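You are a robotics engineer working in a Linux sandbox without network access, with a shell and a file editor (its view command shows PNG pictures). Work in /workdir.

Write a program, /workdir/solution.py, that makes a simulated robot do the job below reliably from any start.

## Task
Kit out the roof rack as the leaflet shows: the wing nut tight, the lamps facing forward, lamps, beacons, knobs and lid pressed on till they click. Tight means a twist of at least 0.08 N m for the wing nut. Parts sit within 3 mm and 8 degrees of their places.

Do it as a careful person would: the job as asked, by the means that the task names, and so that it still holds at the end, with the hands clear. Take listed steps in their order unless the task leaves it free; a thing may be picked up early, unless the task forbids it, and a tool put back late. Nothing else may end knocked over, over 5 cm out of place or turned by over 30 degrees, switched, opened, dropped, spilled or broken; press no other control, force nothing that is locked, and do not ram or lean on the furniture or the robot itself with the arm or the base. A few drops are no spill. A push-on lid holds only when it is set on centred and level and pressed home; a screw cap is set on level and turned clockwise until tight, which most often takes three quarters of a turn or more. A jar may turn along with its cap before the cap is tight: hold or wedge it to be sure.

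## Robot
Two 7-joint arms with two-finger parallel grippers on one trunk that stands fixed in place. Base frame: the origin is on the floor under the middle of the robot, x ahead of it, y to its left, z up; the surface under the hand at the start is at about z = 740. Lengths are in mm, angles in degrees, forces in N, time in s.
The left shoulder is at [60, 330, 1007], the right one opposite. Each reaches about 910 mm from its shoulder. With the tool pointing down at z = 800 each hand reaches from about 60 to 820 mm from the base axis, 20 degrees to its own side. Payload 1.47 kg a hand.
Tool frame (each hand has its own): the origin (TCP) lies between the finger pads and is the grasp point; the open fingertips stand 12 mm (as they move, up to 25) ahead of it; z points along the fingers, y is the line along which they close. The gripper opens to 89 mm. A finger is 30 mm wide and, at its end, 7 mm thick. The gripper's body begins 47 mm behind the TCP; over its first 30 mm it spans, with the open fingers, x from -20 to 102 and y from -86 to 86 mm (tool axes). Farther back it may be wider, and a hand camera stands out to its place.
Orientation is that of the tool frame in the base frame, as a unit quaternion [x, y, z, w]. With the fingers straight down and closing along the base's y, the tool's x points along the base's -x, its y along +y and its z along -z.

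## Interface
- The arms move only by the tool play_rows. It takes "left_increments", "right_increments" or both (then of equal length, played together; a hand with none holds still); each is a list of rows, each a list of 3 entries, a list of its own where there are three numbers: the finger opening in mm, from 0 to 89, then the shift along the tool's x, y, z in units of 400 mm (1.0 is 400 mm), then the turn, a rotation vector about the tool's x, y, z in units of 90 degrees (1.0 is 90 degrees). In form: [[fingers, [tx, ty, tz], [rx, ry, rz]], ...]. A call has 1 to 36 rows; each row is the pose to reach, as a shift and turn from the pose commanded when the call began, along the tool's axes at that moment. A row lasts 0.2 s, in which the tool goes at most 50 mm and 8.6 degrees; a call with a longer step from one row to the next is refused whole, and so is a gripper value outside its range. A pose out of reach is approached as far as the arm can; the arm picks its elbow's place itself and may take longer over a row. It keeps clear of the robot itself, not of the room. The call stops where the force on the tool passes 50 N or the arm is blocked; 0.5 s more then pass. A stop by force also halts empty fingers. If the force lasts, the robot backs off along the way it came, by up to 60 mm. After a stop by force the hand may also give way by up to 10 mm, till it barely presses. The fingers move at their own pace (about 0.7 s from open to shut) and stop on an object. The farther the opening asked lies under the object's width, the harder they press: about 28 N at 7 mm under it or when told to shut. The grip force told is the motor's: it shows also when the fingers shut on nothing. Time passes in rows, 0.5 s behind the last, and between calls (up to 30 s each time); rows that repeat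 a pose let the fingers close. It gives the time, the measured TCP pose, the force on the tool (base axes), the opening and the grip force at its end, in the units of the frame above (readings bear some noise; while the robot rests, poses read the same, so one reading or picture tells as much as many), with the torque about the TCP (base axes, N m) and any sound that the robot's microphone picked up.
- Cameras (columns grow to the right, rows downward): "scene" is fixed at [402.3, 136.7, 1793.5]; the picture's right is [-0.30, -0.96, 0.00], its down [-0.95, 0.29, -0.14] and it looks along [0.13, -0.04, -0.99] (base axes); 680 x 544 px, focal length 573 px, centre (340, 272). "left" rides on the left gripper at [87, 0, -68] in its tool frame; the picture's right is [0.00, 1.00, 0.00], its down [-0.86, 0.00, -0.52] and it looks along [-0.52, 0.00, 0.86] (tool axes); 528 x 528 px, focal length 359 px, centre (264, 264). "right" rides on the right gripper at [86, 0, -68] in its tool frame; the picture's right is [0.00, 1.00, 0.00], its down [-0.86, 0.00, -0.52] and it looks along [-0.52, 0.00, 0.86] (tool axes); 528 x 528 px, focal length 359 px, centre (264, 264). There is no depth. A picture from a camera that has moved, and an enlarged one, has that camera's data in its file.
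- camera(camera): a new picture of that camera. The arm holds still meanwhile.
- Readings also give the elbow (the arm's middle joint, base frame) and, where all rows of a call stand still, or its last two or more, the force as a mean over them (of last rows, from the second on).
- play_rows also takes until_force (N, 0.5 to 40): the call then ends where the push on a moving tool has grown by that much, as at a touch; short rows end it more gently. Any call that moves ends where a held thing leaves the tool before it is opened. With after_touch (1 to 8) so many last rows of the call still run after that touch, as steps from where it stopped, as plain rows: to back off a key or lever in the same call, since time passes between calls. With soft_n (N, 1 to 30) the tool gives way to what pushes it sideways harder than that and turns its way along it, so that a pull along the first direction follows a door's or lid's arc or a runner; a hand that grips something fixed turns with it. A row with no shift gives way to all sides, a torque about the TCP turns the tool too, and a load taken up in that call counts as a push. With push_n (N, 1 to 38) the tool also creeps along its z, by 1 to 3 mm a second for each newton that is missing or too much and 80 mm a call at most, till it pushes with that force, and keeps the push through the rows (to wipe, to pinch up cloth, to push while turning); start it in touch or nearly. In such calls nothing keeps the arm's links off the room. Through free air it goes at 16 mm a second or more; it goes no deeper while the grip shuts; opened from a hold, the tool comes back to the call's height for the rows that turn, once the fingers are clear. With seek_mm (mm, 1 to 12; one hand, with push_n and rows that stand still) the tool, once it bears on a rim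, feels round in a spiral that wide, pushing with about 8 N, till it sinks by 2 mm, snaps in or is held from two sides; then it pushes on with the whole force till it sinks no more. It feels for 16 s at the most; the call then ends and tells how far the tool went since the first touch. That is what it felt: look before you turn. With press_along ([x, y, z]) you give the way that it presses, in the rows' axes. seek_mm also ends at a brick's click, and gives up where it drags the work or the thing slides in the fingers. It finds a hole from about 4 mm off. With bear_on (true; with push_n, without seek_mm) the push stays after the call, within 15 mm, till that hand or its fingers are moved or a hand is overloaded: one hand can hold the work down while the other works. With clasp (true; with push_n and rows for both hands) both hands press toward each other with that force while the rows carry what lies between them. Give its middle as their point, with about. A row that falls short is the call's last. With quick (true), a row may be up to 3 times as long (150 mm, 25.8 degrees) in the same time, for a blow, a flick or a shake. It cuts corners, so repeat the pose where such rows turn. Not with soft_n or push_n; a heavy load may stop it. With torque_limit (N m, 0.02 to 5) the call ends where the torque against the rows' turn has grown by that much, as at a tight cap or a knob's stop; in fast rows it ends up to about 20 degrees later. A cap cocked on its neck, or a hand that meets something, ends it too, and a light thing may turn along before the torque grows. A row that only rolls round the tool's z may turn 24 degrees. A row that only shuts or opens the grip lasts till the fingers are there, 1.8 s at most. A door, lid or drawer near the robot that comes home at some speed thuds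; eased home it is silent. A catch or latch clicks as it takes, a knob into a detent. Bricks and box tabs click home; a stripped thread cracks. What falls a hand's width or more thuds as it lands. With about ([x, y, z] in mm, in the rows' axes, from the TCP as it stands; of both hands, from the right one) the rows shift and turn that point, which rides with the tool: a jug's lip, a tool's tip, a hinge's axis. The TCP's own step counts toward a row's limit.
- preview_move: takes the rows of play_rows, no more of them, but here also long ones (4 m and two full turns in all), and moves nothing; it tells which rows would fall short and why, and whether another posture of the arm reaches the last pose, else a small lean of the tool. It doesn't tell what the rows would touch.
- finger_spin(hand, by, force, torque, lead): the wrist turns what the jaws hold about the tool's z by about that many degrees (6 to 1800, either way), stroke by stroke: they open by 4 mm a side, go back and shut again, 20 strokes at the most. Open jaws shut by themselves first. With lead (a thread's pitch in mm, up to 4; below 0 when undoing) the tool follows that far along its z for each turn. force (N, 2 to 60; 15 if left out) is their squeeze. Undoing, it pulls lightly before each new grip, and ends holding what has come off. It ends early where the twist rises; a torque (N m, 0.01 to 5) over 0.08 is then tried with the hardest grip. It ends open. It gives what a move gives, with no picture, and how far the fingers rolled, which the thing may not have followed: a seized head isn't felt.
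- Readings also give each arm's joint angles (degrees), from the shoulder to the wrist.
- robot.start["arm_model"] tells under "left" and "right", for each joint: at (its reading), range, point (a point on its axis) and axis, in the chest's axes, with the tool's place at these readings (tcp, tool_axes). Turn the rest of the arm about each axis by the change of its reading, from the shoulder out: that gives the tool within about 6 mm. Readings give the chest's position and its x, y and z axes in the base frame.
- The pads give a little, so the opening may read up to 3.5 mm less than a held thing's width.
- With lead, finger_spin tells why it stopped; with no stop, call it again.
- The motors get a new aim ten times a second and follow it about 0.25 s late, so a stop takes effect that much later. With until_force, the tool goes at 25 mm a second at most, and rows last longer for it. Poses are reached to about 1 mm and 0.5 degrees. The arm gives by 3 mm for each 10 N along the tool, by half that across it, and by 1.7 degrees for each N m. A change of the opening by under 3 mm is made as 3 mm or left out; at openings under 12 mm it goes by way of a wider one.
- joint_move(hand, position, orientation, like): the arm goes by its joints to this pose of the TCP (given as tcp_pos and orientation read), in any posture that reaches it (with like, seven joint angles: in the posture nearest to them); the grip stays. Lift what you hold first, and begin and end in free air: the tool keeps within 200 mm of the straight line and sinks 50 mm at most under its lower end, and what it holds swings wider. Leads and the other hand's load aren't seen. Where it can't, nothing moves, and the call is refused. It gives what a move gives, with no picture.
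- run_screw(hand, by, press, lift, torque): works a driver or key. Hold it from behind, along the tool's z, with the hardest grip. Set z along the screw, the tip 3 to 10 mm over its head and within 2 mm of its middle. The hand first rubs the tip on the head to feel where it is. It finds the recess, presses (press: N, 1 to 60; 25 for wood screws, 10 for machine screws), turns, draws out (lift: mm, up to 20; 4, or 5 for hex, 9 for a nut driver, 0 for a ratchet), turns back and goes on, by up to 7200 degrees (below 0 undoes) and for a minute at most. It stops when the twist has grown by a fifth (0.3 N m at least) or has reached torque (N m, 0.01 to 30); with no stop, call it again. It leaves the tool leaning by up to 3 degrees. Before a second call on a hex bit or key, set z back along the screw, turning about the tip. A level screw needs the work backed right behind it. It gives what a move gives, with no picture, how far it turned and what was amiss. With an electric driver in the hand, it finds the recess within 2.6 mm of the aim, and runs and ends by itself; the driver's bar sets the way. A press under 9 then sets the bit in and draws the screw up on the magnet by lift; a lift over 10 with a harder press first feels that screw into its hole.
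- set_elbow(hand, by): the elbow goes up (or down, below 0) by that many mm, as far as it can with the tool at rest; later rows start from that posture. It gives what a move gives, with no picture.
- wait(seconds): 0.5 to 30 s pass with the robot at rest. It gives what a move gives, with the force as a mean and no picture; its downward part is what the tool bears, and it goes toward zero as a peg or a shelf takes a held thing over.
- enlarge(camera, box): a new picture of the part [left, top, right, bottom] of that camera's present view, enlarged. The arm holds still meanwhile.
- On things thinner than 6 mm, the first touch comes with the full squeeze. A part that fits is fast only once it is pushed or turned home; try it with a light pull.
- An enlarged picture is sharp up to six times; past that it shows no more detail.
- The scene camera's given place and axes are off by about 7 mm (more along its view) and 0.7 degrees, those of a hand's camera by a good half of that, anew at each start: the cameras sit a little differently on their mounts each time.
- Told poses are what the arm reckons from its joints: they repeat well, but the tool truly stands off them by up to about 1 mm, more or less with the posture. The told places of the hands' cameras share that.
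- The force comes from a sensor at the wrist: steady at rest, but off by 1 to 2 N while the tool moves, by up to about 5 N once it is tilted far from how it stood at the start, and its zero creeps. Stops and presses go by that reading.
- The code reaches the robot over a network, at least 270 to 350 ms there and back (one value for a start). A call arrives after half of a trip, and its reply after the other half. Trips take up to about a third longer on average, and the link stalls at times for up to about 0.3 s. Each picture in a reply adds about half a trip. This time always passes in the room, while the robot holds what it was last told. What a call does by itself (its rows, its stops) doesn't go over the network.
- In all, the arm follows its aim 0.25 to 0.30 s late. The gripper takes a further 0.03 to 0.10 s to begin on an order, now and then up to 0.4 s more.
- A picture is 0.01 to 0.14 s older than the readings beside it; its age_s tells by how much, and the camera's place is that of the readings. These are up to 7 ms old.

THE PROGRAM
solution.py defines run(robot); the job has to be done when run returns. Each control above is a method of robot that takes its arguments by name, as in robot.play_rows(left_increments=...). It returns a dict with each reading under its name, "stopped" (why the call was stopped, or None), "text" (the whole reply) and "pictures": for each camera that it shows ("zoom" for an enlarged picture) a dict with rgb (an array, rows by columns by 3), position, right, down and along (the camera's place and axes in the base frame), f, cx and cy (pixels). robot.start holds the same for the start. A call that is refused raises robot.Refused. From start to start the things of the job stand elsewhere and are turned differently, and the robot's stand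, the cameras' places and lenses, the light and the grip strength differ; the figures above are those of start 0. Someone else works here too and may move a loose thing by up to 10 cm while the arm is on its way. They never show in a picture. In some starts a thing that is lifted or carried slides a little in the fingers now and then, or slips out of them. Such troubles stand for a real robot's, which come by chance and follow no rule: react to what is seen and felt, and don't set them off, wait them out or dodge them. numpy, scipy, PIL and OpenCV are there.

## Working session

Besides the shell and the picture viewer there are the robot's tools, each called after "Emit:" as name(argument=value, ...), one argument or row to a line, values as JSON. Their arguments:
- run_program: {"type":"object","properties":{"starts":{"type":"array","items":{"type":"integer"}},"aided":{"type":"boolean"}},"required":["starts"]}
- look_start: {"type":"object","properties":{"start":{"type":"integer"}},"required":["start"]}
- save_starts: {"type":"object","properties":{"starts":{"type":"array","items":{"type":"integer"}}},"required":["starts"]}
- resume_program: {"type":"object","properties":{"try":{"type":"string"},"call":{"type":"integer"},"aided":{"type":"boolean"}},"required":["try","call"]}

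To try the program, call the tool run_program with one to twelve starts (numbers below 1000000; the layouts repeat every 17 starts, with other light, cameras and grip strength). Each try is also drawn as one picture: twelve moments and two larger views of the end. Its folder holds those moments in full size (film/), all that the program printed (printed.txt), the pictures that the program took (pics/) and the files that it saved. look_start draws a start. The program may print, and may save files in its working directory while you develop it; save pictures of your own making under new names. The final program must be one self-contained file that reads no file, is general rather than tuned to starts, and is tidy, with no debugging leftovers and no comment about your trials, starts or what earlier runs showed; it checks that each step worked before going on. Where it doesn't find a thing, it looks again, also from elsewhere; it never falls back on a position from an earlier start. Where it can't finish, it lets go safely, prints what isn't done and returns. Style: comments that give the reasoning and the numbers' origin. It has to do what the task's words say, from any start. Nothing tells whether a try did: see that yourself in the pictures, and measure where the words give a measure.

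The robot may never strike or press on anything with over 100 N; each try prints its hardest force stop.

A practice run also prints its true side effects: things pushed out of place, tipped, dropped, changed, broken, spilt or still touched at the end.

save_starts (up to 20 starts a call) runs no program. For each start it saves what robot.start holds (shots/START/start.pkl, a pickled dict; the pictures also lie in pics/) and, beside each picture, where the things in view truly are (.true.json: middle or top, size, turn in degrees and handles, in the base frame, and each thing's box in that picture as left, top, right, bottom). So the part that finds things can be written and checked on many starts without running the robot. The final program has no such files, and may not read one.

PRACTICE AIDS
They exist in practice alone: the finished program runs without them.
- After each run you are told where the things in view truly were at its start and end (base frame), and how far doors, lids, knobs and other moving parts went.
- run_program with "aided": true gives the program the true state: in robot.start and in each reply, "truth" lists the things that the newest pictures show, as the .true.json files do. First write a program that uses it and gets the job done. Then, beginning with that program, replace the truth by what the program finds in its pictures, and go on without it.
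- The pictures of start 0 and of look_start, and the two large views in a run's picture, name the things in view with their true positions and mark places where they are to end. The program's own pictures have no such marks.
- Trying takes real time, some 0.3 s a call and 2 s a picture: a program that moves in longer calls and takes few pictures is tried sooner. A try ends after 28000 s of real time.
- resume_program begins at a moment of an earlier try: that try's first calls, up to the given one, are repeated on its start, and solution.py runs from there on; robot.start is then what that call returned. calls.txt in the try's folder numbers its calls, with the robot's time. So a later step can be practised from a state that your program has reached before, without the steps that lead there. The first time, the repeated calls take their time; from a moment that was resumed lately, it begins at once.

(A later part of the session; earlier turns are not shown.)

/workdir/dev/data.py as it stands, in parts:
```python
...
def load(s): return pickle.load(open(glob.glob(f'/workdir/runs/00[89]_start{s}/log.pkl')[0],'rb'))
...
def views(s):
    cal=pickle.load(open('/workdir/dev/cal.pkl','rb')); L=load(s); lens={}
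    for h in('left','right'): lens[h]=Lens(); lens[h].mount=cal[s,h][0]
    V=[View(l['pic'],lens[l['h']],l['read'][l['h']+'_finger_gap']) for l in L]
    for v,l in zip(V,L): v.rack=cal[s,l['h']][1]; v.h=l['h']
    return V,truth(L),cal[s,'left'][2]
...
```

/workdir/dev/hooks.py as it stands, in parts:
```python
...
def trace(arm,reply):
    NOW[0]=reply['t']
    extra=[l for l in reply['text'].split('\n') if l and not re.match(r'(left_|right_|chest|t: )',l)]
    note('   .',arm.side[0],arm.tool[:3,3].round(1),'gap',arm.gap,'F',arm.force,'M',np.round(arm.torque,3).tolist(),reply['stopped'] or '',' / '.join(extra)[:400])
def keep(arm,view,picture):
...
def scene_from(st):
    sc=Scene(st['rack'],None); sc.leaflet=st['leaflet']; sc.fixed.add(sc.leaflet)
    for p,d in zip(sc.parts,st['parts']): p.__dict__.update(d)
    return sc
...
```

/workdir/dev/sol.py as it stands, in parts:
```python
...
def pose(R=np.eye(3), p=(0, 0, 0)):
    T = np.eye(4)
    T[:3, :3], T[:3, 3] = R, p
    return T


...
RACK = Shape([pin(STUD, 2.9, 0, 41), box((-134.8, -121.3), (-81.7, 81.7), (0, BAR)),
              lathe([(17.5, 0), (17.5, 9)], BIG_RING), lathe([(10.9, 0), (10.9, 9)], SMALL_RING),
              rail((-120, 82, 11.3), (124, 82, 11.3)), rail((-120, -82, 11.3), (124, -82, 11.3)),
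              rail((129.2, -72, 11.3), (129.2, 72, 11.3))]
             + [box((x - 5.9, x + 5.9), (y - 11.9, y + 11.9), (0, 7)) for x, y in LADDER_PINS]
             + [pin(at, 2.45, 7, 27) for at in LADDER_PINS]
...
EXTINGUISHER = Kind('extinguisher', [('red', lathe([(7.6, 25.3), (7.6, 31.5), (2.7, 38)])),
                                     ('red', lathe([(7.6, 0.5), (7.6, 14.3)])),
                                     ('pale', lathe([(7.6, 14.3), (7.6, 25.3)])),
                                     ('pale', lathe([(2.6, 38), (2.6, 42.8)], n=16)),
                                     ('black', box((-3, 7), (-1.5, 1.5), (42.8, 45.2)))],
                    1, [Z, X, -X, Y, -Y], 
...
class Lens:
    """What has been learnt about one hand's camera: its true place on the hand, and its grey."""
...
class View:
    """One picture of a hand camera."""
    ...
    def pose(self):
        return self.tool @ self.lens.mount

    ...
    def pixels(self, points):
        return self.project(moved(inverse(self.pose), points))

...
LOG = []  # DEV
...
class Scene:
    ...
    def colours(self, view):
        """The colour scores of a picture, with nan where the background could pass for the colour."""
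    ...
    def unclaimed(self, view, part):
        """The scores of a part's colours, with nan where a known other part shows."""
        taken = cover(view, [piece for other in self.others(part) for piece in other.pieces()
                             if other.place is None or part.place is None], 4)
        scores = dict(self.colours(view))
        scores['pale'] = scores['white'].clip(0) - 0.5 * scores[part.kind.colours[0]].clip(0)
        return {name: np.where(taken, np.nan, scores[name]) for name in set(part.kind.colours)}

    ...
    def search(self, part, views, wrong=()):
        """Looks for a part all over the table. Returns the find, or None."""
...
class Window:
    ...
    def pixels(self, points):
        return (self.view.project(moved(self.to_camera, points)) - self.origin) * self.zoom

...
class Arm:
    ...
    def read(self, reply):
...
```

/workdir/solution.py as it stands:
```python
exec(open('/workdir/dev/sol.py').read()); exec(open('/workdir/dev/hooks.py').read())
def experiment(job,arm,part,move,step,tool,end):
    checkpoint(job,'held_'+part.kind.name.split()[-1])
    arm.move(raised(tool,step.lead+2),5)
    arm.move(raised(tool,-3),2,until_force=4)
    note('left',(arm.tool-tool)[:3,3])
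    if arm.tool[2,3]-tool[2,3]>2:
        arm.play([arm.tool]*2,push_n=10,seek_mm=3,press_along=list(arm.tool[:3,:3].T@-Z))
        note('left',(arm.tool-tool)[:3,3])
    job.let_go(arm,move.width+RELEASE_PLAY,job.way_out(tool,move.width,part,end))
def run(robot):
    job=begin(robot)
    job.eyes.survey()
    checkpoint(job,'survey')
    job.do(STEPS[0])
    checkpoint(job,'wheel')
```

```bash
cd /workdir/runs; grep -v '    \. ' 012_start0/log.txt | cut -c1-330; tail -32 012_start0/log.txt | grep '    \. '| cut -c1-300
```

```text
#26 t62 r80 calibrated left 0.83 770.24 [615.63  70.15 770.67  -0.04  -0.    -0.05] [ 2.    0.35  3.57  0.11 -0.19 -0.28]
#46 t108 r146 calibrated right 0.78 769.94 [613.86  71.04 769.39  -0.02   0.09   0.08] [-2.97  4.14 -1.    0.73 -0.17 -0.22]
#46 t108 r162 survey [('wheel', np.float64(0.95)), ('cooler', np.float64(0.87)), ('lid', np.float64(0.96)), ('sand ladder', np.float64(0.94)), ('sand ladder', np.float64(0.95)), ('red can', np.float64(0.98)), ('green can', np.float64(0.78)), ('blue can', np.float64(0.82)), ('gas bottle', np.float64(0.98)), ('extinguisher', np.fl
#46 t108 r162 CHECKPOINT survey
#54 t145 r204 look wheel [51, 54] [781.05 351.83 762.94] tilt 13.1 yaw -2 c0.93 e0.62  ('spare wheel', [1.0, 0.8, 0.9], 13, -158.0)
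#54 t145 r204 home? wheel [104.63 254.41 -21.6    0.05  13.06  -0.06]
#54 t145 r207 move wheel left 11.82 84 True [779.15 351.84 772.72 179.01  -0.18  18.73] [ 670.74   94.05  794.21 -142.6   -82.25  -31.58]
#56 t154 r218 hover wheel [56] [781.34 351.77 762.53] tilt 12.9 yaw 180 c0.91 e0.67 [ 0.29 -0.06 -0.4  -0.   -0.19  0.06] ('spare wheel', [1.3, 0.8, 0.5], 13, -158.0)
#62 t166 r236 held wheel [62] [674.88  96.8  841.1 ] tilt 1.2 yaw -120 c0.92 e0.67 [-0.07  0.06 -1.04 -0.23 -0.9  -0.09] ('spare wheel', [0.9, -0.2, 1.1], 1, -98.0)
#62 t166 r236 CHECKPOINT held_wheel
#64 t170 r244 left [ 0.   -0.34 38.72]
#65 t175 r257 left [-0.8   0.46 -1.38]
#72 t186 r277 look wheel [70, 72] [673.79  98.21 784.27] tilt 0.0 yaw 0 c0.95 e0.60  ('spare wheel', [1.8, 0.2, 0.3], 0, -98.0)
#72 t186 r277 home? wheel [ 1.02  0.67 -0.83  0.04  0.    0.48]
#72 t186 r277 CHECKPOINT wheel
#47 t131 r182    . r [ 303.3 -432.  1019.3] gap 0.0 F [-0.1 -0.1  0. ] M [0.01, -0.03, 0.01]  right joints allow a turn about the tool's z of: [290.0, -220.0]
#48 t133 r185    . r [ 269.7 -511.9 1048.1] gap 0.0 F [ 0.5  0.1 -0.3] M [-0.01, 0.08, 0.0]  right joints allow a turn about the tool's z of: [300.0, -230.0]
#49 t137 r190    . l [747.9 326.5 872.3] gap 88.8 F [0.  0.  1.1] M [-0.01, 0.01, 0.0]  left joints allow a turn about the tool's z of: [100.0, -300.0]
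#52 t143 r200    . l [747.6 366.4 874.1] gap 88.8 F [ 0.2 -0.5  0.5] M [0.06, 0.06, 0.01]  left joints allow a turn about the tool's z of: [260.0, -140.0]
#53 t145 r203    . l [747.9 376.2 874.3] gap 88.8 F [-0.2  0.6  0.8] M [-0.07, -0.01, -0.02]  left joints allow a turn about the tool's z of: [290.0, -110.0]
#55 t154 r216    . l [778.1 351.3 823.5] gap 88.8 F [-0.1 -0.3  0. ] M [0.04, -0.01, 0.0]  left joints allow a turn about the tool's z of: [190.0, -200.0]
#57 t156 r220    . l [778.7 351.5 814.4] gap 88.8 F [ 0.2 -0.2  0.4] M [0.02, 0.04, 0.01]  left joints allow a turn about the tool's z of: [190.0, -200.0]
#58 t159 r224    . l [779.2 351.8 771.7] gap 88.8 F [-0.3 -0.3  0.3] M [0.04, -0.02, 0.01]  left joints allow a turn about the tool's z of: [190.0, -200.0]
#59 t160 r226    . l [779.1 351.8 771.8] gap 84.4 F [-0.5 -0.4  0.6] M [0.04, -0.06, 0.01]  left joints allow a turn about the tool's z of: [190.0, -200.0]
#60 t163 r229    . l [779.5 351.7 813.9] gap 84.4 F [-0.3 -0.7 -0.5] M [0.1, -0.03, 0.02]  left joints allow a turn about the tool's z of: [190.0, -200.0]
#61 t166 r235    . l [672.8  94.  849. ] gap 84.4 F [-0.7 -0.6 -0.4] M [0.06, -0.08, -0.02]  left joints allow a turn about the tool's z of: [280.0, -110.0]
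#63 t168 r240    . l [671.9  93.5 836.8] gap 84.4 F [-0.2 -0.7 -0.2] M [0.07, -0.01, 0.02]  left joints allow a turn about the tool's z of: [280.0, -110.0]
#64 t170 r244    . l [671.8  93.6 832.6] gap 84.4 F [-0.9 -0.5  0.2] M [0.07, -0.04, 0.0] stopped in row 5 (left hand): the force on the tool changed by as much as was asked; the commanded pose now lies on the row's line, as far along as the tool got left joints allow a turn about the tool's z of: [
#65 t175 r257    . l [671.   94.4 792.5] gap 84.4 F [-0.1 -0.4  0.6] M [0.05, 0.02, 0.01] stopped in row 2 (left hand): it sank and bears again, or is held from two sides; the commanded pose is now the measured one left joints allow a turn about the tool's z of: [280.0, -110.0] / the left tool went 
#66 t176 r260    . l [671.   94.4 792.4] gap 88.8 F [-0.1 -0.2  0.2] M [0.03, -0.01, 0.01]  left joints allow a turn about the tool's z of: [280.0, -110.0]
#67 t178 r262    . l [670.9  93.9 829.5] gap 88.8 F [-0.1  0.1 -0.1] M [0.01, -0.01, 0.0]  left joints allow a turn about the tool's z of: [280.0, -110.0]
#68 t181 r265    . l [648.7 132.2 894.8] gap 88.8 F [ 0.  -0.5 -0.1] M [0.06, 0.01, 0.02]  left joints allow a turn about the tool's z of: [270.0, -110.0]
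#71 t186 r275    . l [696.1  89.8 900.7] gap 88.8 F [-0.2 -0.2  0. ] M [0.03, -0.02, 0.01]  left joints allow a turn about the tool's z of: [180.0, -190.0]
```

```bash
cd /workdir/runs; for s in 1 2 4; do grep -v '    \. ' 012_start$s/log.txt | cut -c1-260; done;  tail -42 012_start1/log.txt | grep '    \. '| cut -c1-420; tail -7 012_start2/log.txt| cut -c1-300;  tail -7 012_start4/log.txt| cut -c1-300
```

```text
#23 t46 r63 calibrated left 0.8 770.04 [563.66 -30.78 770.38  -0.01   0.04  -0.07] [-1.17 -2.4  -9.37  0.1  -0.2  -0.09]
#48 t90 r122 calibrated right 0.81 769.44 [564.83 -30.69 769.02  -0.17   0.04   0.03] [ 1.3   0.91  1.53 -0.61  0.51 -0.19]
#48 t90 r134 survey [('wheel', np.float64(0.85)), ('cooler', np.float64(0.88)), ('lid', np.float64(0.93)), ('sand ladder', np.float64(0.98)), ('sand ladder', np.float64(0.99)), ('red can', np.float64(0.99)), ('green can', np.float64(0.66)), ('blue can', np.flo
#48 t90 r134 CHECKPOINT survey
#57 t122 r173 look wheel [54, 57] [686.82 301.65 759.95] tilt 8.4 yaw 8 c0.88 e0.63  ('spare wheel', [-0.2, -1.4, -0.0], 9, 112.0)
#57 t122 r173 home? wheel [ 64.24 303.32 -24.53  -8.43  -0.12   1.06]
#57 t122 r176 move wheel left 5.38 84 True [686.81 302.46 765.39 121.79 123.92  -8.99] [ 622.29   -3.8   790.25   68.77 -166.3    -0.  ]
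#59 t128 r181 hover wheel [59] [686.65 301.82 759.8 ] tilt 8.2 yaw -89 c0.95 e0.59 [-0.17  0.17 -0.15  0.23  0.01  0.12] ('spare wheel', [-0.3, -1.2, -0.2], 9, 112.0)
#66 t147 r208 held wheel [66] [620.54  -4.52 839.95] tilt 0.2 yaw 45 c-0.26 e0.17 [-0.25 -0.01 -0.18 -0.38 -0.06 -0.02] ('ladder knob', [-96.5, -65.5, 85.0], 0, 82.0)
#66 t147 r208 CHECKPOINT held_wheel
#68 t154 r217 left [ 0.4   0.28 -2.76]
#75 t164 r232 look wheel [73, 75] [622.29  -4.17 785.35] tilt 0.0 yaw 45 c-0.11 e0.07  ('ladder knob', [-94.7, -65.2, 30.4], 0, 82.0)
#85 t184 r262 look wheel [83, 85] [676.52 292.64 760.71] tilt 10.1 yaw -10 c0.87 e0.60  ('spare wheel', [-0.5, -1.4, -0.3], 10, 116.0)
#85 t184 r262 home? wheel [ 54.   293.86 -23.71 -10.12  -0.21   1.94]
#85 t184 r265 move wheel left 5.55 84 True [676.47 294.05 768.59 119.88 123.89 -10.63] [ 622.29   -3.8   792.75   68.77 -166.3    -0.  ]
#87 t193 r277 hover wheel [87] [676.42 292.76 760.67] tilt 9.9 yaw -88 c0.93 e0.58 [-0.1   0.12 -0.04  0.26  0.09 -0.16] ('spare wheel', [-0.6, -1.2, -0.3], 10, 116.0)
#94 t211 r312 held wheel [94] [620.69  -4.71 838.68] tilt 0.3 yaw 45 c0.43 e0.26 [ 0.4   0.03 -0.05  0.    0.03 -0.02] ('spare wheel', [-0.3, -0.7, 7.7], 1, -112.0)
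#94 t211 r312 CHECKPOINT held_wheel
#96 t218 r323 left [ 0.69 -0.01  6.01]
#97 t236 r370 left [0.29 5.69 5.41]
#104 t246 r387 look wheel [102, 104] [620.94   1.55 784.36] tilt 0.0 yaw 0 c0.87 e0.57  ('spare wheel', [-1.1, -1.4, 0.4], 0, -110.0)
#104 t246 r387 home? wheel [-1.35  5.36 -0.4   0.01 -0.04  0.49]
#104 t246 r390 move wheel left 5.28 84 True [620.94   1.55 789.86 -90.58 155.55  -0.  ] [ 622.29   -3.8   790.25   68.77 -166.3    -0.  ]
#106 t254 r400 hover wheel [106] [621.14   1.51 784.28] tilt 0.3 yaw 60 c0.90 e0.54 [ 0.2  -0.05 -0.08 -0.29  0.15  0.02] ('spare wheel', [-0.9, -1.5, 0.3], 0, -110.0)
#23 t48 r65 calibrated left 0.78 770.24 [563.91 -30.87 770.28   0.02   0.1   -0.06] [-2.3  -4.7  -4.94  0.14 -0.03 -0.07]
#42 t86 r117 calibrated right 0.8 769.74 [563.97 -30.23 768.95  -0.08   0.15   0.01] [ 0.01  1.45  1.05  0.33 -0.14 -0.05]
#42 t86 r130 survey [('wheel', np.float64(0.95)), ('cooler', np.float64(0.81)), ('lid', np.float64(0.99)), ('sand ladder', np.float64(0.99)), ('sand ladder', np.float64(0.99)), ('red can', np.float64(0.97)), ('green can', np.float64(0.77)), ('blue can', np.flo
#97 t214 r297 CHECKPOINT survey
#105 t234 r323 look wheel [101, 105] [717.72 283.08 762.17] tilt 12.7 yaw 5 c0.96 e0.62  ('spare wheel', [-0.3, -0.9, 0.2], 13, -13.0)
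#105 t234 r323 home? wheel [ 95.49 283.46 -22.02 -12.68  -0.07  -0.26]
#105 t234 r326 move wheel left 5.7 84 True [ 717.73  284.28  767.54  120.24 -120.89   13.34] [622.    -3.61 790.12 166.25 -68.96  -0.15]
#108 t247 r341 hover wheel [108] [717.87 283.06 762.25] tilt 12.6 yaw 90 c0.91 e0.55 [ 0.15 -0.01  0.08  0.1  -0.03  0.24] ('spare wheel', [-0.1, -0.9, 0.3], 13, -13.0)
#26 t57 r75 calibrated left 0.69 770.54 [664.19 -31.1  770.25  -0.03  -0.01  -0.09] [ 4.29 -0.47 -1.6  -0.05  0.2   0.04]
#43 t98 r128 calibrated right 0.82 770.14 [664.35 -29.18 769.9    0.03  -0.04   0.03] [ 2.51  0.68 -0.51 -0.38  0.2  -0.18]
#43 t98 r141 survey [('wheel', np.float64(0.97)), ('cooler', np.float64(0.93)), ('lid', np.float64(0.94)), ('sand ladder', np.float64(0.99)), ('sand ladder', np.float64(0.96)), ('red can', np.float64(0.97)), ('green can', np.float64(0.82)), ('blue can', np.flo
#108 t238 r323 look extinguisher [104, 108] [ 878.38 -286.12  761.08] tilt 0.0 yaw 61 c0.95 e0.86  ('model fire extinguisher', [1.4, -0.1, -1.9], 0, 62.0)
#108 t238 r323 CHECKPOINT survey
#117 t260 r349 look wheel [114, 117] [767.49 282.56 762.04] tilt 12.8 yaw 4 c0.96 e0.61  ('spare wheel', [0.5, -1.4, 0.0], 13, 16.0)
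#117 t260 r349 home? wheel [ 44.74 282.54 -22.63 -12.76  -0.04   0.38]
#117 t260 r353 move wheel left 10.67 84 True [766.98 282.42 770.01 141.25 109.79   6.39] [720.92  -1.83 792.91 159.74 -66.31  21.06]
#119 t266 r361 hover wheel [119] [767.48 283.07 762.05] tilt 12.7 yaw -105 c0.94 e0.58 [-0.01  0.51  0.01  0.05 -0.01  0.18] ('spare wheel', [0.5, -0.9, 0.0], 13, 16.0)
#69 t156 r219    . l [622.   -3.8 788.4] gap 88.8 F [0.1 0.4 0.3] M [-0.06, 0.01, 0.0]  left joints allow a turn about the tool's z of: [90.0, -300.0]
#70 t157 r221    . l [621.3  -3.9 822.8] gap 88.8 F [ 0.   0.4 -0.2] M [-0.07, 0.0, 0.01]  left joints allow a turn about the tool's z of: [90.0, -300.0]
#71 t159 r224    . l [583.4 -10.1 895.7] gap 88.8 F [0.1 0.2 0.3] M [-0.03, 0.02, 0.0]  left joints allow a turn about the tool's z of: [120.0, -290.0]
#74 t164 r230    . l [645.8 -13.3 899.4] gap 88.8 F [-0.2  0.1  0. ] M [-0.05, -0.03, 0.0]  left joints allow a turn about the tool's z of: [200.0, -180.0]
#76 t168 r235    . l [617.3  97.8 989. ] gap 88.8 F [-0.1 -0.1  0.1] M [-0.01, 0.0, 0.0]  left joints allow a turn about the tool's z of: [260.0, -100.0]
#78 t174 r244    . l [540.2 -35.4 989.3] gap 88.8 F [-0.1  0.1 -0.1] M [-0.03, -0.02, 0.0]  left joints allow a turn about the tool's z of: [110.0, -250.0]
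#79 t176 r245    . l [532.2 -48.6 991.3] gap 88.8 F [0.2 0.1 0.2] M [-0.01, 0.02, -0.01]  left joints allow a turn about the tool's z of: [100.0, -260.0]
#81 t179 r252    . l [641.9 269.7 872.5] gap 88.8 F [0.  0.2 0. ] M [-0.05, -0.02, -0.01]  left joints allow a turn about the tool's z of: [120.0, -310.0]
#84 t184 r260    . l [701.8 292.5 878.2] gap 88.8 F [0.1 0.3 0.3] M [-0.05, 0.02, 0.01]  left joints allow a turn about the tool's z of: [190.0, -200.0]
#86 t193 r275    . l [677.3 294.1 819. ] gap 88.8 F [ 0.4  0.3 -0.1] M [-0.05, 0.05, 0.01]  left joints allow a turn about the tool's z of: [290.0, -110.0]
#88 t196 r280    . l [677.6 294.2 808.8] gap 88.8 F [0.  0.2 0. ] M [-0.04, 0.0, 0.02]  left joints allow a turn about the tool's z of: [290.0, -110.0]
#89 t198 r284    . l [676.  294.7 769.1] gap 88.8 F [ 0.   0.5 -0.1] M [-0.07, -0.01, 0.01]  left joints allow a turn about the tool's z of: [290.0, -110.0]
#90 t200 r286    . l [676.2 294.9 769.4] gap 84.4 F [0.4 0.8 0.7] M [-0.03, -0.03, 0.02]  left joints allow a turn about the tool's z of: [290.0, -110.0]
#91 t202 r290    . l [676.  293.8 808.2] gap 84.4 F [ 0.1  0.3 -1. ] M [-0.05, 0.01, 0.01]  left joints allow a turn about the tool's z of: [290.0, -110.0]
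#92 t209 r303    . l [637.4  76.5 850.9] gap 84.4 F [-0.1  0.5 -1. ] M [-0.06, -0.02, 0.02]  left joints allow a turn about the tool's z of: [130.0, -250.0]
#93 t211 r310    . l [621.5  -4.3 845.8] gap 84.4 F [-0.1  0.5 -0.6] M [-0.07, -0.02, 0.02]  left joints allow a turn about the tool's z of: [80.0, -300.0]
#95 t213 r315    . l [622.8  -3.5 835.7] gap 84.4 F [-0.3 -0.2 -0.4] M [0.0, -0.04, -0.01]  left joints allow a turn about the tool's z of: [80.0, -300.0]
#96 t218 r323    . l [622.7  -3.6 799.4] gap 84.4 F [-0.3  0.2  0. ] M [-0.01, -0.01, 0.01] stopped in row 20 (left hand): the force on the tool changed by as much as was asked; the commanded pose now lies on the row's line, as far along as the tool got left joints allow a turn about the tool's z of: [90.0, -300.0] / stopped in row 20 (left hand): the force on the tool changed by as much as was asked; the commanded p
#97 t236 r370    . l [622.3   2.1 798.8] gap 84.4 F [ 0.2 -1.1  5. ] M [-0.12, 0.12, 0.0]  left joints allow a turn about the tool's z of: [90.0, -300.0] / the left tool went since the first touch: [-0.4, 5.5, -0.4]
#98 t237 r373    . l [622.3   2.1 798.9] gap 88.8 F [-0.3  0.1  0.1] M [-0.02, -0.04, 0.01]  left joints allow a turn about the tool's z of: [90.0, -300.0]
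#99 t239 r375    . l [620.6   4.2 824.7] gap 88.8 F [-0.1  0.2  0.1] M [-0.03, -0.03, 0.0]  left joints allow a turn about the tool's z of: [90.0, -300.0]
#100 t241 r377    . l [583.7  -5.2 904.1] gap 88.8 F [-0.1 -0.2  0.4] M [0.02, 0.0, 0.01]  left joints allow a turn about the tool's z of: [120.0, -290.0]
#103 t246 r385    . l [645.9  -7.  907.5] gap 88.8 F [-0.3  0.   0.2] M [-0.01, -0.05, 0.01]  left joints allow a turn about the tool's z of: [190.0, -180.0]
#105 t254 r398    . l [621.5   1.7 834.3] gap 88.8 F [-0.2  0.1  0.3] M [-0.04, -0.03, 0.0]  left joints allow a turn about the tool's z of: [100.0, -290.0]
#107 t257 r402    . l [621.9   2.5 822.4] gap 88.8 F [-0.2  0.4  0. ] M [-0.07, -0.04, 0.0]  left joints allow a turn about the tool's z of: [100.0, -290.0]
#108 t259 r403    . l [621.4   1.  789.9] gap 88.8 F [-0.1  0.1  0.1] M [-0.03, -0.03, 0.01]  left joints allow a turn about the tool's z of: [100.0, -290.0]
#109 t260 r405    . l [621.5   1.2 790.6] gap 86.0 F [0.  0.2 0.7] M [-0.02, 0.02, 0.0]  left joints allow a turn about the tool's z of: [100.0, -290.0]
#110 t262 r408    . l [621.2   1.4 790.1] gap 88.8 F [-0.2  0.2  0.1] M [-0.03, -0.04, 0.0]  left joints allow a turn about the tool's z of: [100.0, -290.0]
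#111 t263 r411    . l [620.9   1.5 823.9] gap 88.8 F [-0.3  0.2  0. ] M [-0.04, -0.06, 0.01]  left joints allow a turn about the tool's z of: [100.0, -290.0]
#107 t247 r339    . l [718.  284.4 823.3] gap 88.8 F [ 0.9  0.2 -0.5] M [-0.03, 0.13, -0.04]  left joints allow a turn about the tool's z of: [100.0, -280.0]
#108 t247 r341 hover wheel [108] [717.87 283.06 762.25] tilt 12.6 yaw 90 c0.91 e0.55 [ 0.15 -0.01  0.08  0.1  -0.03  0.24] ('spare wheel', [-0.1, -0.9, 0.3], 13, -13.0)
#109 t249 r343    . l [717.8 285.  812.2] gap 88.8 F [0.8 0.3 0.1] M [-0.02, 0.11, -0.04]  left joints allow a turn about the tool's z of: [100.0, -280.0]
#110 t252 r345    . l [717.9 284.7 767.9] gap 88.8 F [ 0.6  0.1 -0.2] M [-0.02, 0.09, -0.03]  left joints allow a turn about the tool's z of: [100.0, -290.0]
#111 t253 r347    . l [717.8 285.  768.3] gap 85.8 F [0.6 0.1 0.3] M [-0.03, 0.15, -0.05]  left joints allow a turn about the tool's z of: [100.0, -290.0]
#112 t255 r349    . l [717.8 285.  768.3] gap 88.8 F [ 0.9  0.2 -0.1] M [-0.01, 0.13, -0.03]  left joints allow a turn about the tool's z of: [100.0, -290.0]
#113 t257 r351    . l [717.2 284.5 813.5] gap 88.8 F [ 0.5  0.1 -0.2] M [0.0, 0.07, -0.03]  left joints allow a turn about the tool's z of: [100.0, -280.0]
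#118 t266 r359    . l [763.2 283.4 823.1] gap 88.8 F [-0.2 -0.4 -0.1] M [0.04, -0.04, 0.0]  left joints allow a turn about the tool's z of: [250.0, -110.0]
#119 t266 r361 hover wheel [119] [767.48 283.07 762.05] tilt 12.7 yaw -105 c0.94 e0.58 [-0.01  0.51  0.01  0.05 -0.01  0.18] ('spare wheel', [0.5, -0.9, 0.0], 13, 16.0)
#120 t268 r364    . l [764.1 283.9 813.5] gap 88.8 F [-0.3 -0.2 -0.4] M [0.03, -0.05, 0.0]  left joints allow a turn about the tool's z of: [250.0, -110.0]
#121 t271 r367    . l [767.1 282.5 770.3] gap 88.8 F [-0.2  0.1 -0.2] M [-0.01, -0.02, 0.0]  left joints allow a turn about the tool's z of: [250.0, -110.0]
#122 t272 r369    . l [767.1 282.7 770.5] gap 85.8 F [0.1 0.1 0.2] M [0.06, 0.01, 0.0]  left joints allow a turn about the tool's z of: [250.0, -110.0]
#123 t273 r371    . l [767.1 282.6 770.4] gap 88.8 F [ 0.  -0.1 -0.1] M [0.02, -0.01, 0.01]  left joints allow a turn about the tool's z of: [250.0, -110.0]
#124 t275 r373    . l [764.  283.5 813.3] gap 88.8 F [-0.2  0.1 -0.5] M [0.0, -0.03, 0.0]  left joints allow a turn about the tool's z of: [250.0, -110.0]
```

```bash
cd /workdir; cat > dev/om.py <<'E'
import sys,glob,cv2,numpy as np
# om.py run_dir lo hi [cols] : montage of overlay pictures
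fs=[]
for a in sys.argv[1:]:
    d,r=a.split(':'); 
    for part in r.split(','):
        lo,hi=(part.split('-')+[part])[:2] if '-' in part else (part,part)
        fs+=[f for f in sorted(glob.glob(f'/workdir/runs/{d}/o/*.jpg')) if int(lo)<=int(f.split('/')[-1][:4])<=int(hi)]
ims=[cv2.imread(f) for f in fs]; c=min(4 if len(ims)<=12 else 6,len(ims))
if c==6: ims=[cv2.resize(i,(264,264),interpolation=cv2.INTER_AREA) for i in ims]
while len(ims)%c: ims.append(ims[0]*0)
cv2.imwrite('/workdir/view/a.png',np.vstack([np.hstack(ims[i:i+c]) for i in range(0,len(ims),c)]))
E
sed -i 's/if l and not re.match(r.(left_|right_|chest|t: )., *l)\]/if l and not re.match(r"(left_|right_|chest|t: |left joints|right joints|stopped)",l)]/' dev/hooks.py
sed -i "s/reply\['stopped'\] or ''/(reply['stopped'] or '').split('; the commanded')[0]/" dev/hooks.py
grep -E '^#(59|6[0-8]) ' runs/012_start1/log.txt | cut -c1-260; grep survey runs/012_start[24]/log.txt | sed 's/np.float64//g'; python3 dev/om.py 012_start0:50-62 012_start1:59-66,87-94
```

```text
#59 t128 r181 hover wheel [59] [686.65 301.82 759.8 ] tilt 8.2 yaw -89 c0.95 e0.59 [-0.17  0.17 -0.15  0.23  0.01  0.12] ('spare wheel', [-0.3, -1.2, -0.2], 9, 112.0)
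#60 t131 r184    . l [687.  303.2 806. ] gap 88.8 F [0.2 0.3 0.1] M [-0.04, 0.03, 0.0]  left joints allow a turn about the tool's z of: [290.0, -110.0]
#61 t134 r188    . l [686.  302.9 764.9] gap 88.8 F [0.  0.3 0.1] M [-0.05, 0.0, 0.0]  left joints allow a turn about the tool's z of: [290.0, -110.0]
#62 t135 r190    . l [686.1 302.8 765.2] gap 84.8 F [0.3 0.4 0.4] M [-0.06, -0.03, 0.0]  left joints allow a turn about the tool's z of: [290.0, -110.0]
#63 t137 r195    . l [687.3 302.6 807.4] gap 76.0 F [0.1 0.3 0.3] M [-0.05, 0.02, 0.0] stopped in row 6 (left hand): the held thing left the tool; the commanded pose is now the measured one left joints allow a turn about the tool's z of: [290.0, -110.0] / stop
#64 t144 r203    . l [639.6  79.  847. ] gap 76.0 F [ 0.5  0.2 -0.3] M [-0.04, 0.06, -0.01]  left joints allow a turn about the tool's z of: [140.0, -250.0]
#65 t147 r206    . l [621.3  -4.4 844.5] gap 76.0 F [-0.2  0.5 -0.1] M [-0.06, -0.02, -0.01]  left joints allow a turn about the tool's z of: [90.0, -300.0]
#66 t147 r208 held wheel [66] [620.54  -4.52 839.95] tilt 0.2 yaw 45 c-0.26 e0.17 [-0.25 -0.01 -0.18 -0.38 -0.06 -0.02] ('ladder knob', [-96.5, -65.5, 85.0], 0, 82.0)
#66 t147 r208 CHECKPOINT held_wheel
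#67 t149 r210    . l [622.5  -3.7 832.4] gap 76.0 F [-0.2  0.3  0.2] M [-0.06, -0.02, 0.01]  left joints allow a turn about the tool's z of: [90.0, -300.0]
#68 t154 r217    . l [621.9  -3.7 788. ] gap 76.0 F [-0.1  0.4  0.1] M [-0.07, -0.02, 0.0]  left joints allow a turn about the tool's z of: [90.0, -300.0]
#68 t154 r217 left [ 0.4   0.28 -2.76]
runs/012_start2/log.txt:#42 t86 r130 survey [('wheel', (0.95)), ('cooler', (0.81)), ('lid', (0.99)), ('sand ladder', (0.99)), ('sand ladder', (0.99)), ('red can', (0.97)), ('green can', (0.77)), ('blue can', (0.82)), ('gas bottle', (0.98)), ('extinguisher', None), ('beacon', (0.85)), ('beacon', (0.64)), ('wing nut', (0.86)), ('lamp', (0.85)), ('lamp', (0.88)), ('lamp', (0.95)), ('lamp', (0.94)), ('knob', (0.84)), ('knob', (0.94))]
runs/012_start2/log.txt:#97 t214 r297 CHECKPOINT survey
runs/012_start4/log.txt:#43 t98 r141 survey [('wheel', (0.97)), ('cooler', (0.93)), ('lid', (0.94)), ('sand ladder', (0.99)), ('sand ladder', (0.96)), ('red can', (0.97)), ('green can', (0.82)), ('blue can', (0.89)), ('gas bottle', (0.99)), ('extinguisher', None), ('beacon', (0.76)), ('beacon', (0.73)), ('wing nut', (0.88)), ('lamp', (0.96)), ('lamp', (0.85)), ('lamp', (0.83)), ('lamp', (0.85)), ('knob', (0.63)), ('knob', (0.8))]
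runs/012_start4/log.txt:#108 t238 r323 CHECKPOINT survey
```

View /workdir/view/a.png

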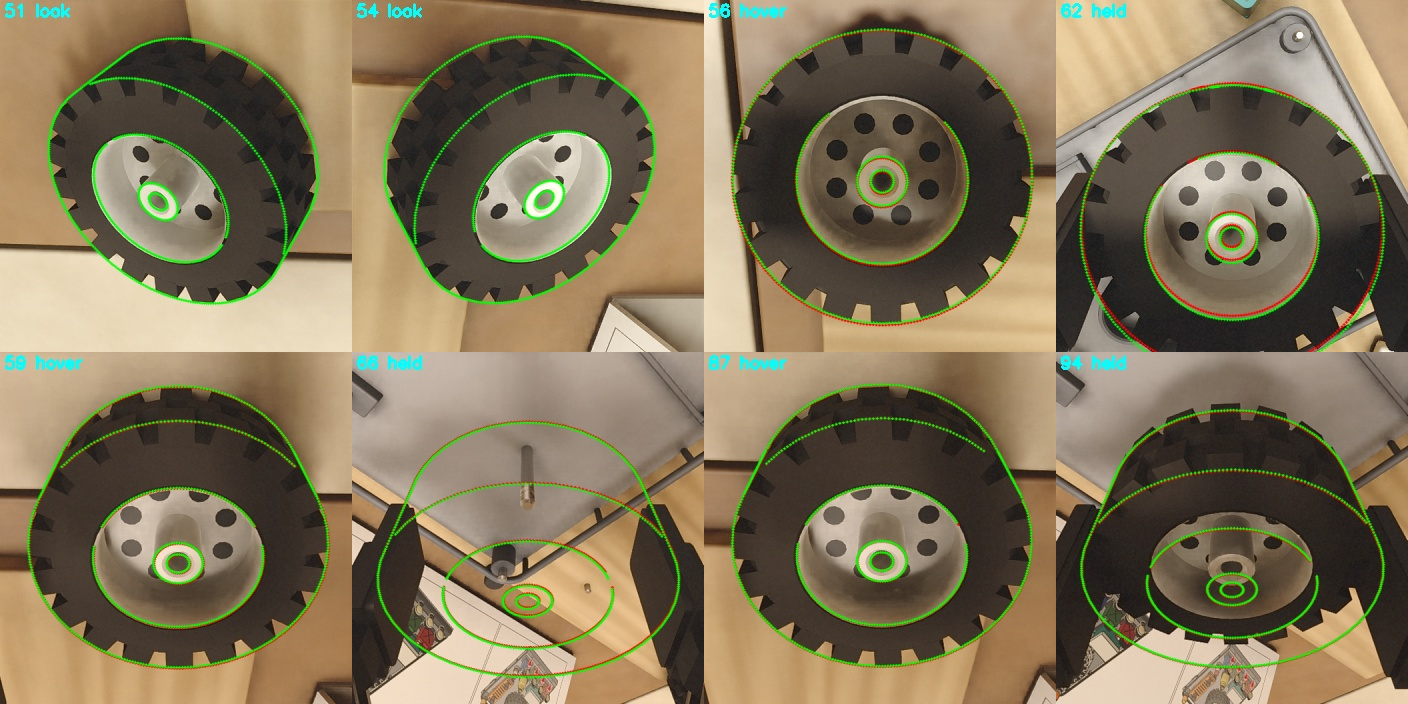

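```bash
cd /workdir/dev
cat > rv.py <<'E'
import sys,glob,pickle
exec(open('/workdir/dev/sol.py').read()); exec(open('/workdir/dev/hooks.py').read())
def note(*a): print(*a)
def view_of(run,call,cp=None):
    d=pickle.load(open(f'/workdir/runs/{run}/v/{call:04d}.pkl','rb')); lens=Lens(); lens.mount,lens.grey=d['mount'],d['grey']
    if cp: a=cp['arms'][d['side']=='right']; lens.mount,lens.grey=a['mount'],a['grey']
    v=View(dict(d['meta'],rgb=cv2.imdecode(d['png'],1)),lens,d['gap']); v.call=call; v.side=d['side']; v.truth=d['truth']; return v
def calls(run): return sorted(int(f[-8:-4]) for f in glob.glob(f'/workdir/runs/{run}/v/????.pkl'))
def load_cp(run,name): return pickle.load(open(f'/workdir/runs/{run}/cp_{name}.pkl','rb'))
def event(run,call):
    f=glob.glob(f'/workdir/runs/{run}/v/{call:04d}_*.pkl')[0]; e=pickle.load(open(f,'rb')); sc=scene_from(e['state'])
    return e,sc,sc.parts[e['part']],[view_of(run,c) for c in e['views']]
def sheet(ims,cols,out='/workdir/view/a.png'):
    ims=list(ims)
    while len(ims)%cols: ims.append(np.zeros_like(ims[0]))
    cv2.imwrite(out,np.vstack([np.hstack(ims[i:i+cols]) for i in range(0,len(ims),cols)]))
PAL=dict(red=(0,0,255),orange=(0,128,255),yellow=(0,255,255),green=(0,255,0),teal=(200,200,0),blue=(255,0,0),black=(255,0,255),white=(255,255,255))
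def classmap(sc,v):
    S=sc.colours(v); im=(v.rgb.mean(2,keepdims=True)*.5+np.zeros(3))
    for n,c in PAL.items():
        a=np.nan_to_num(S[n]).clip(0)[...,None]; im=im*(1-a)+a*np.array(c)
    im[np.isnan(S['black'])]*=[1,.6,.3]
    return im.astype('u1')
E
cat > t.py <<'E'
from rv import *
run='012_start2'; cp=load_cp(run,'survey'); sc=scene_from(cp['scene'])
V=[view_of(run,c,cp) for c in calls(run) if c<43]
print([v.call for v in V]); p=[p for p in sc.parts if p.kind is EXTINGUISHER][0]
print(sc.search(p,V[2:]),[(f.colour,f.pose[:3,3]) for n,f in LOG])
sheet([cv2.resize(v.rgb[...,::-1],(264,264)) for v in V],6)
spot=np.array([474,-144,772.]); print([(v.call,v.pixels(spot).round(),np.nanmax(sc.unclaimed(v,p)['red'])) for v in V])
E
export OMP_NUM_THREADS=1 OPENBLAS_NUM_THREADS=1; python3 t.py
```

```text
[1, 2, 7, 9, 11, 13, 15, 18, 20, 27, 29, 31, 33, 35, 37, 39]
Find(pose=array([[  -0.41,   -0.91,    0.  ,  477.13],
       [   0.91,   -0.41,   -0.  , -146.98],
       [   0.  ,    0.  ,    1.  ,  745.76],
       [   0.  ,    0.  ,    0.  ,    1.  ]]), colour=np.float64(0.8439883522365405), edges=np.float64(0.7612882994499434), evidence=np.float64(661.1383059500203)) [(np.float64(0.8439883522365405), array([ 477.13, -146.98,  745.76]))]
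[(1, array([-21., 196.]), np.float32(0.0)), (2, array([264., 191.]), np.float32(1.0)), (7, array([693., 510.]), np.float32(0.0)), (9, array([479., 516.]), np.float32(0.0)), (11, array([477., 226.]), np.float32(1.0)), (13, array([403., 334.]), np.float32(1.0)), (15, array([225., 378.]), np.float32(1.0)), (18, array([136., 138.]), np.float32(1.0)), (20, array([ 62., 327.]), np.float32(1.0)), (27, array([ 90., 514.]), np.float32(1.0)), (29, array([318., 512.]), np.float32(1.0)), (31, array([315., 219.]), np.float32(1.0)), (33, array([364., 360.]), np.float32(1.0)), (35, array([130., 358.]), np.float32(1.0)), (37, array([ 74., 268.]), np.float32(1.0)), (39, array([ 50., 322.]), np.float32(1.0))]
```

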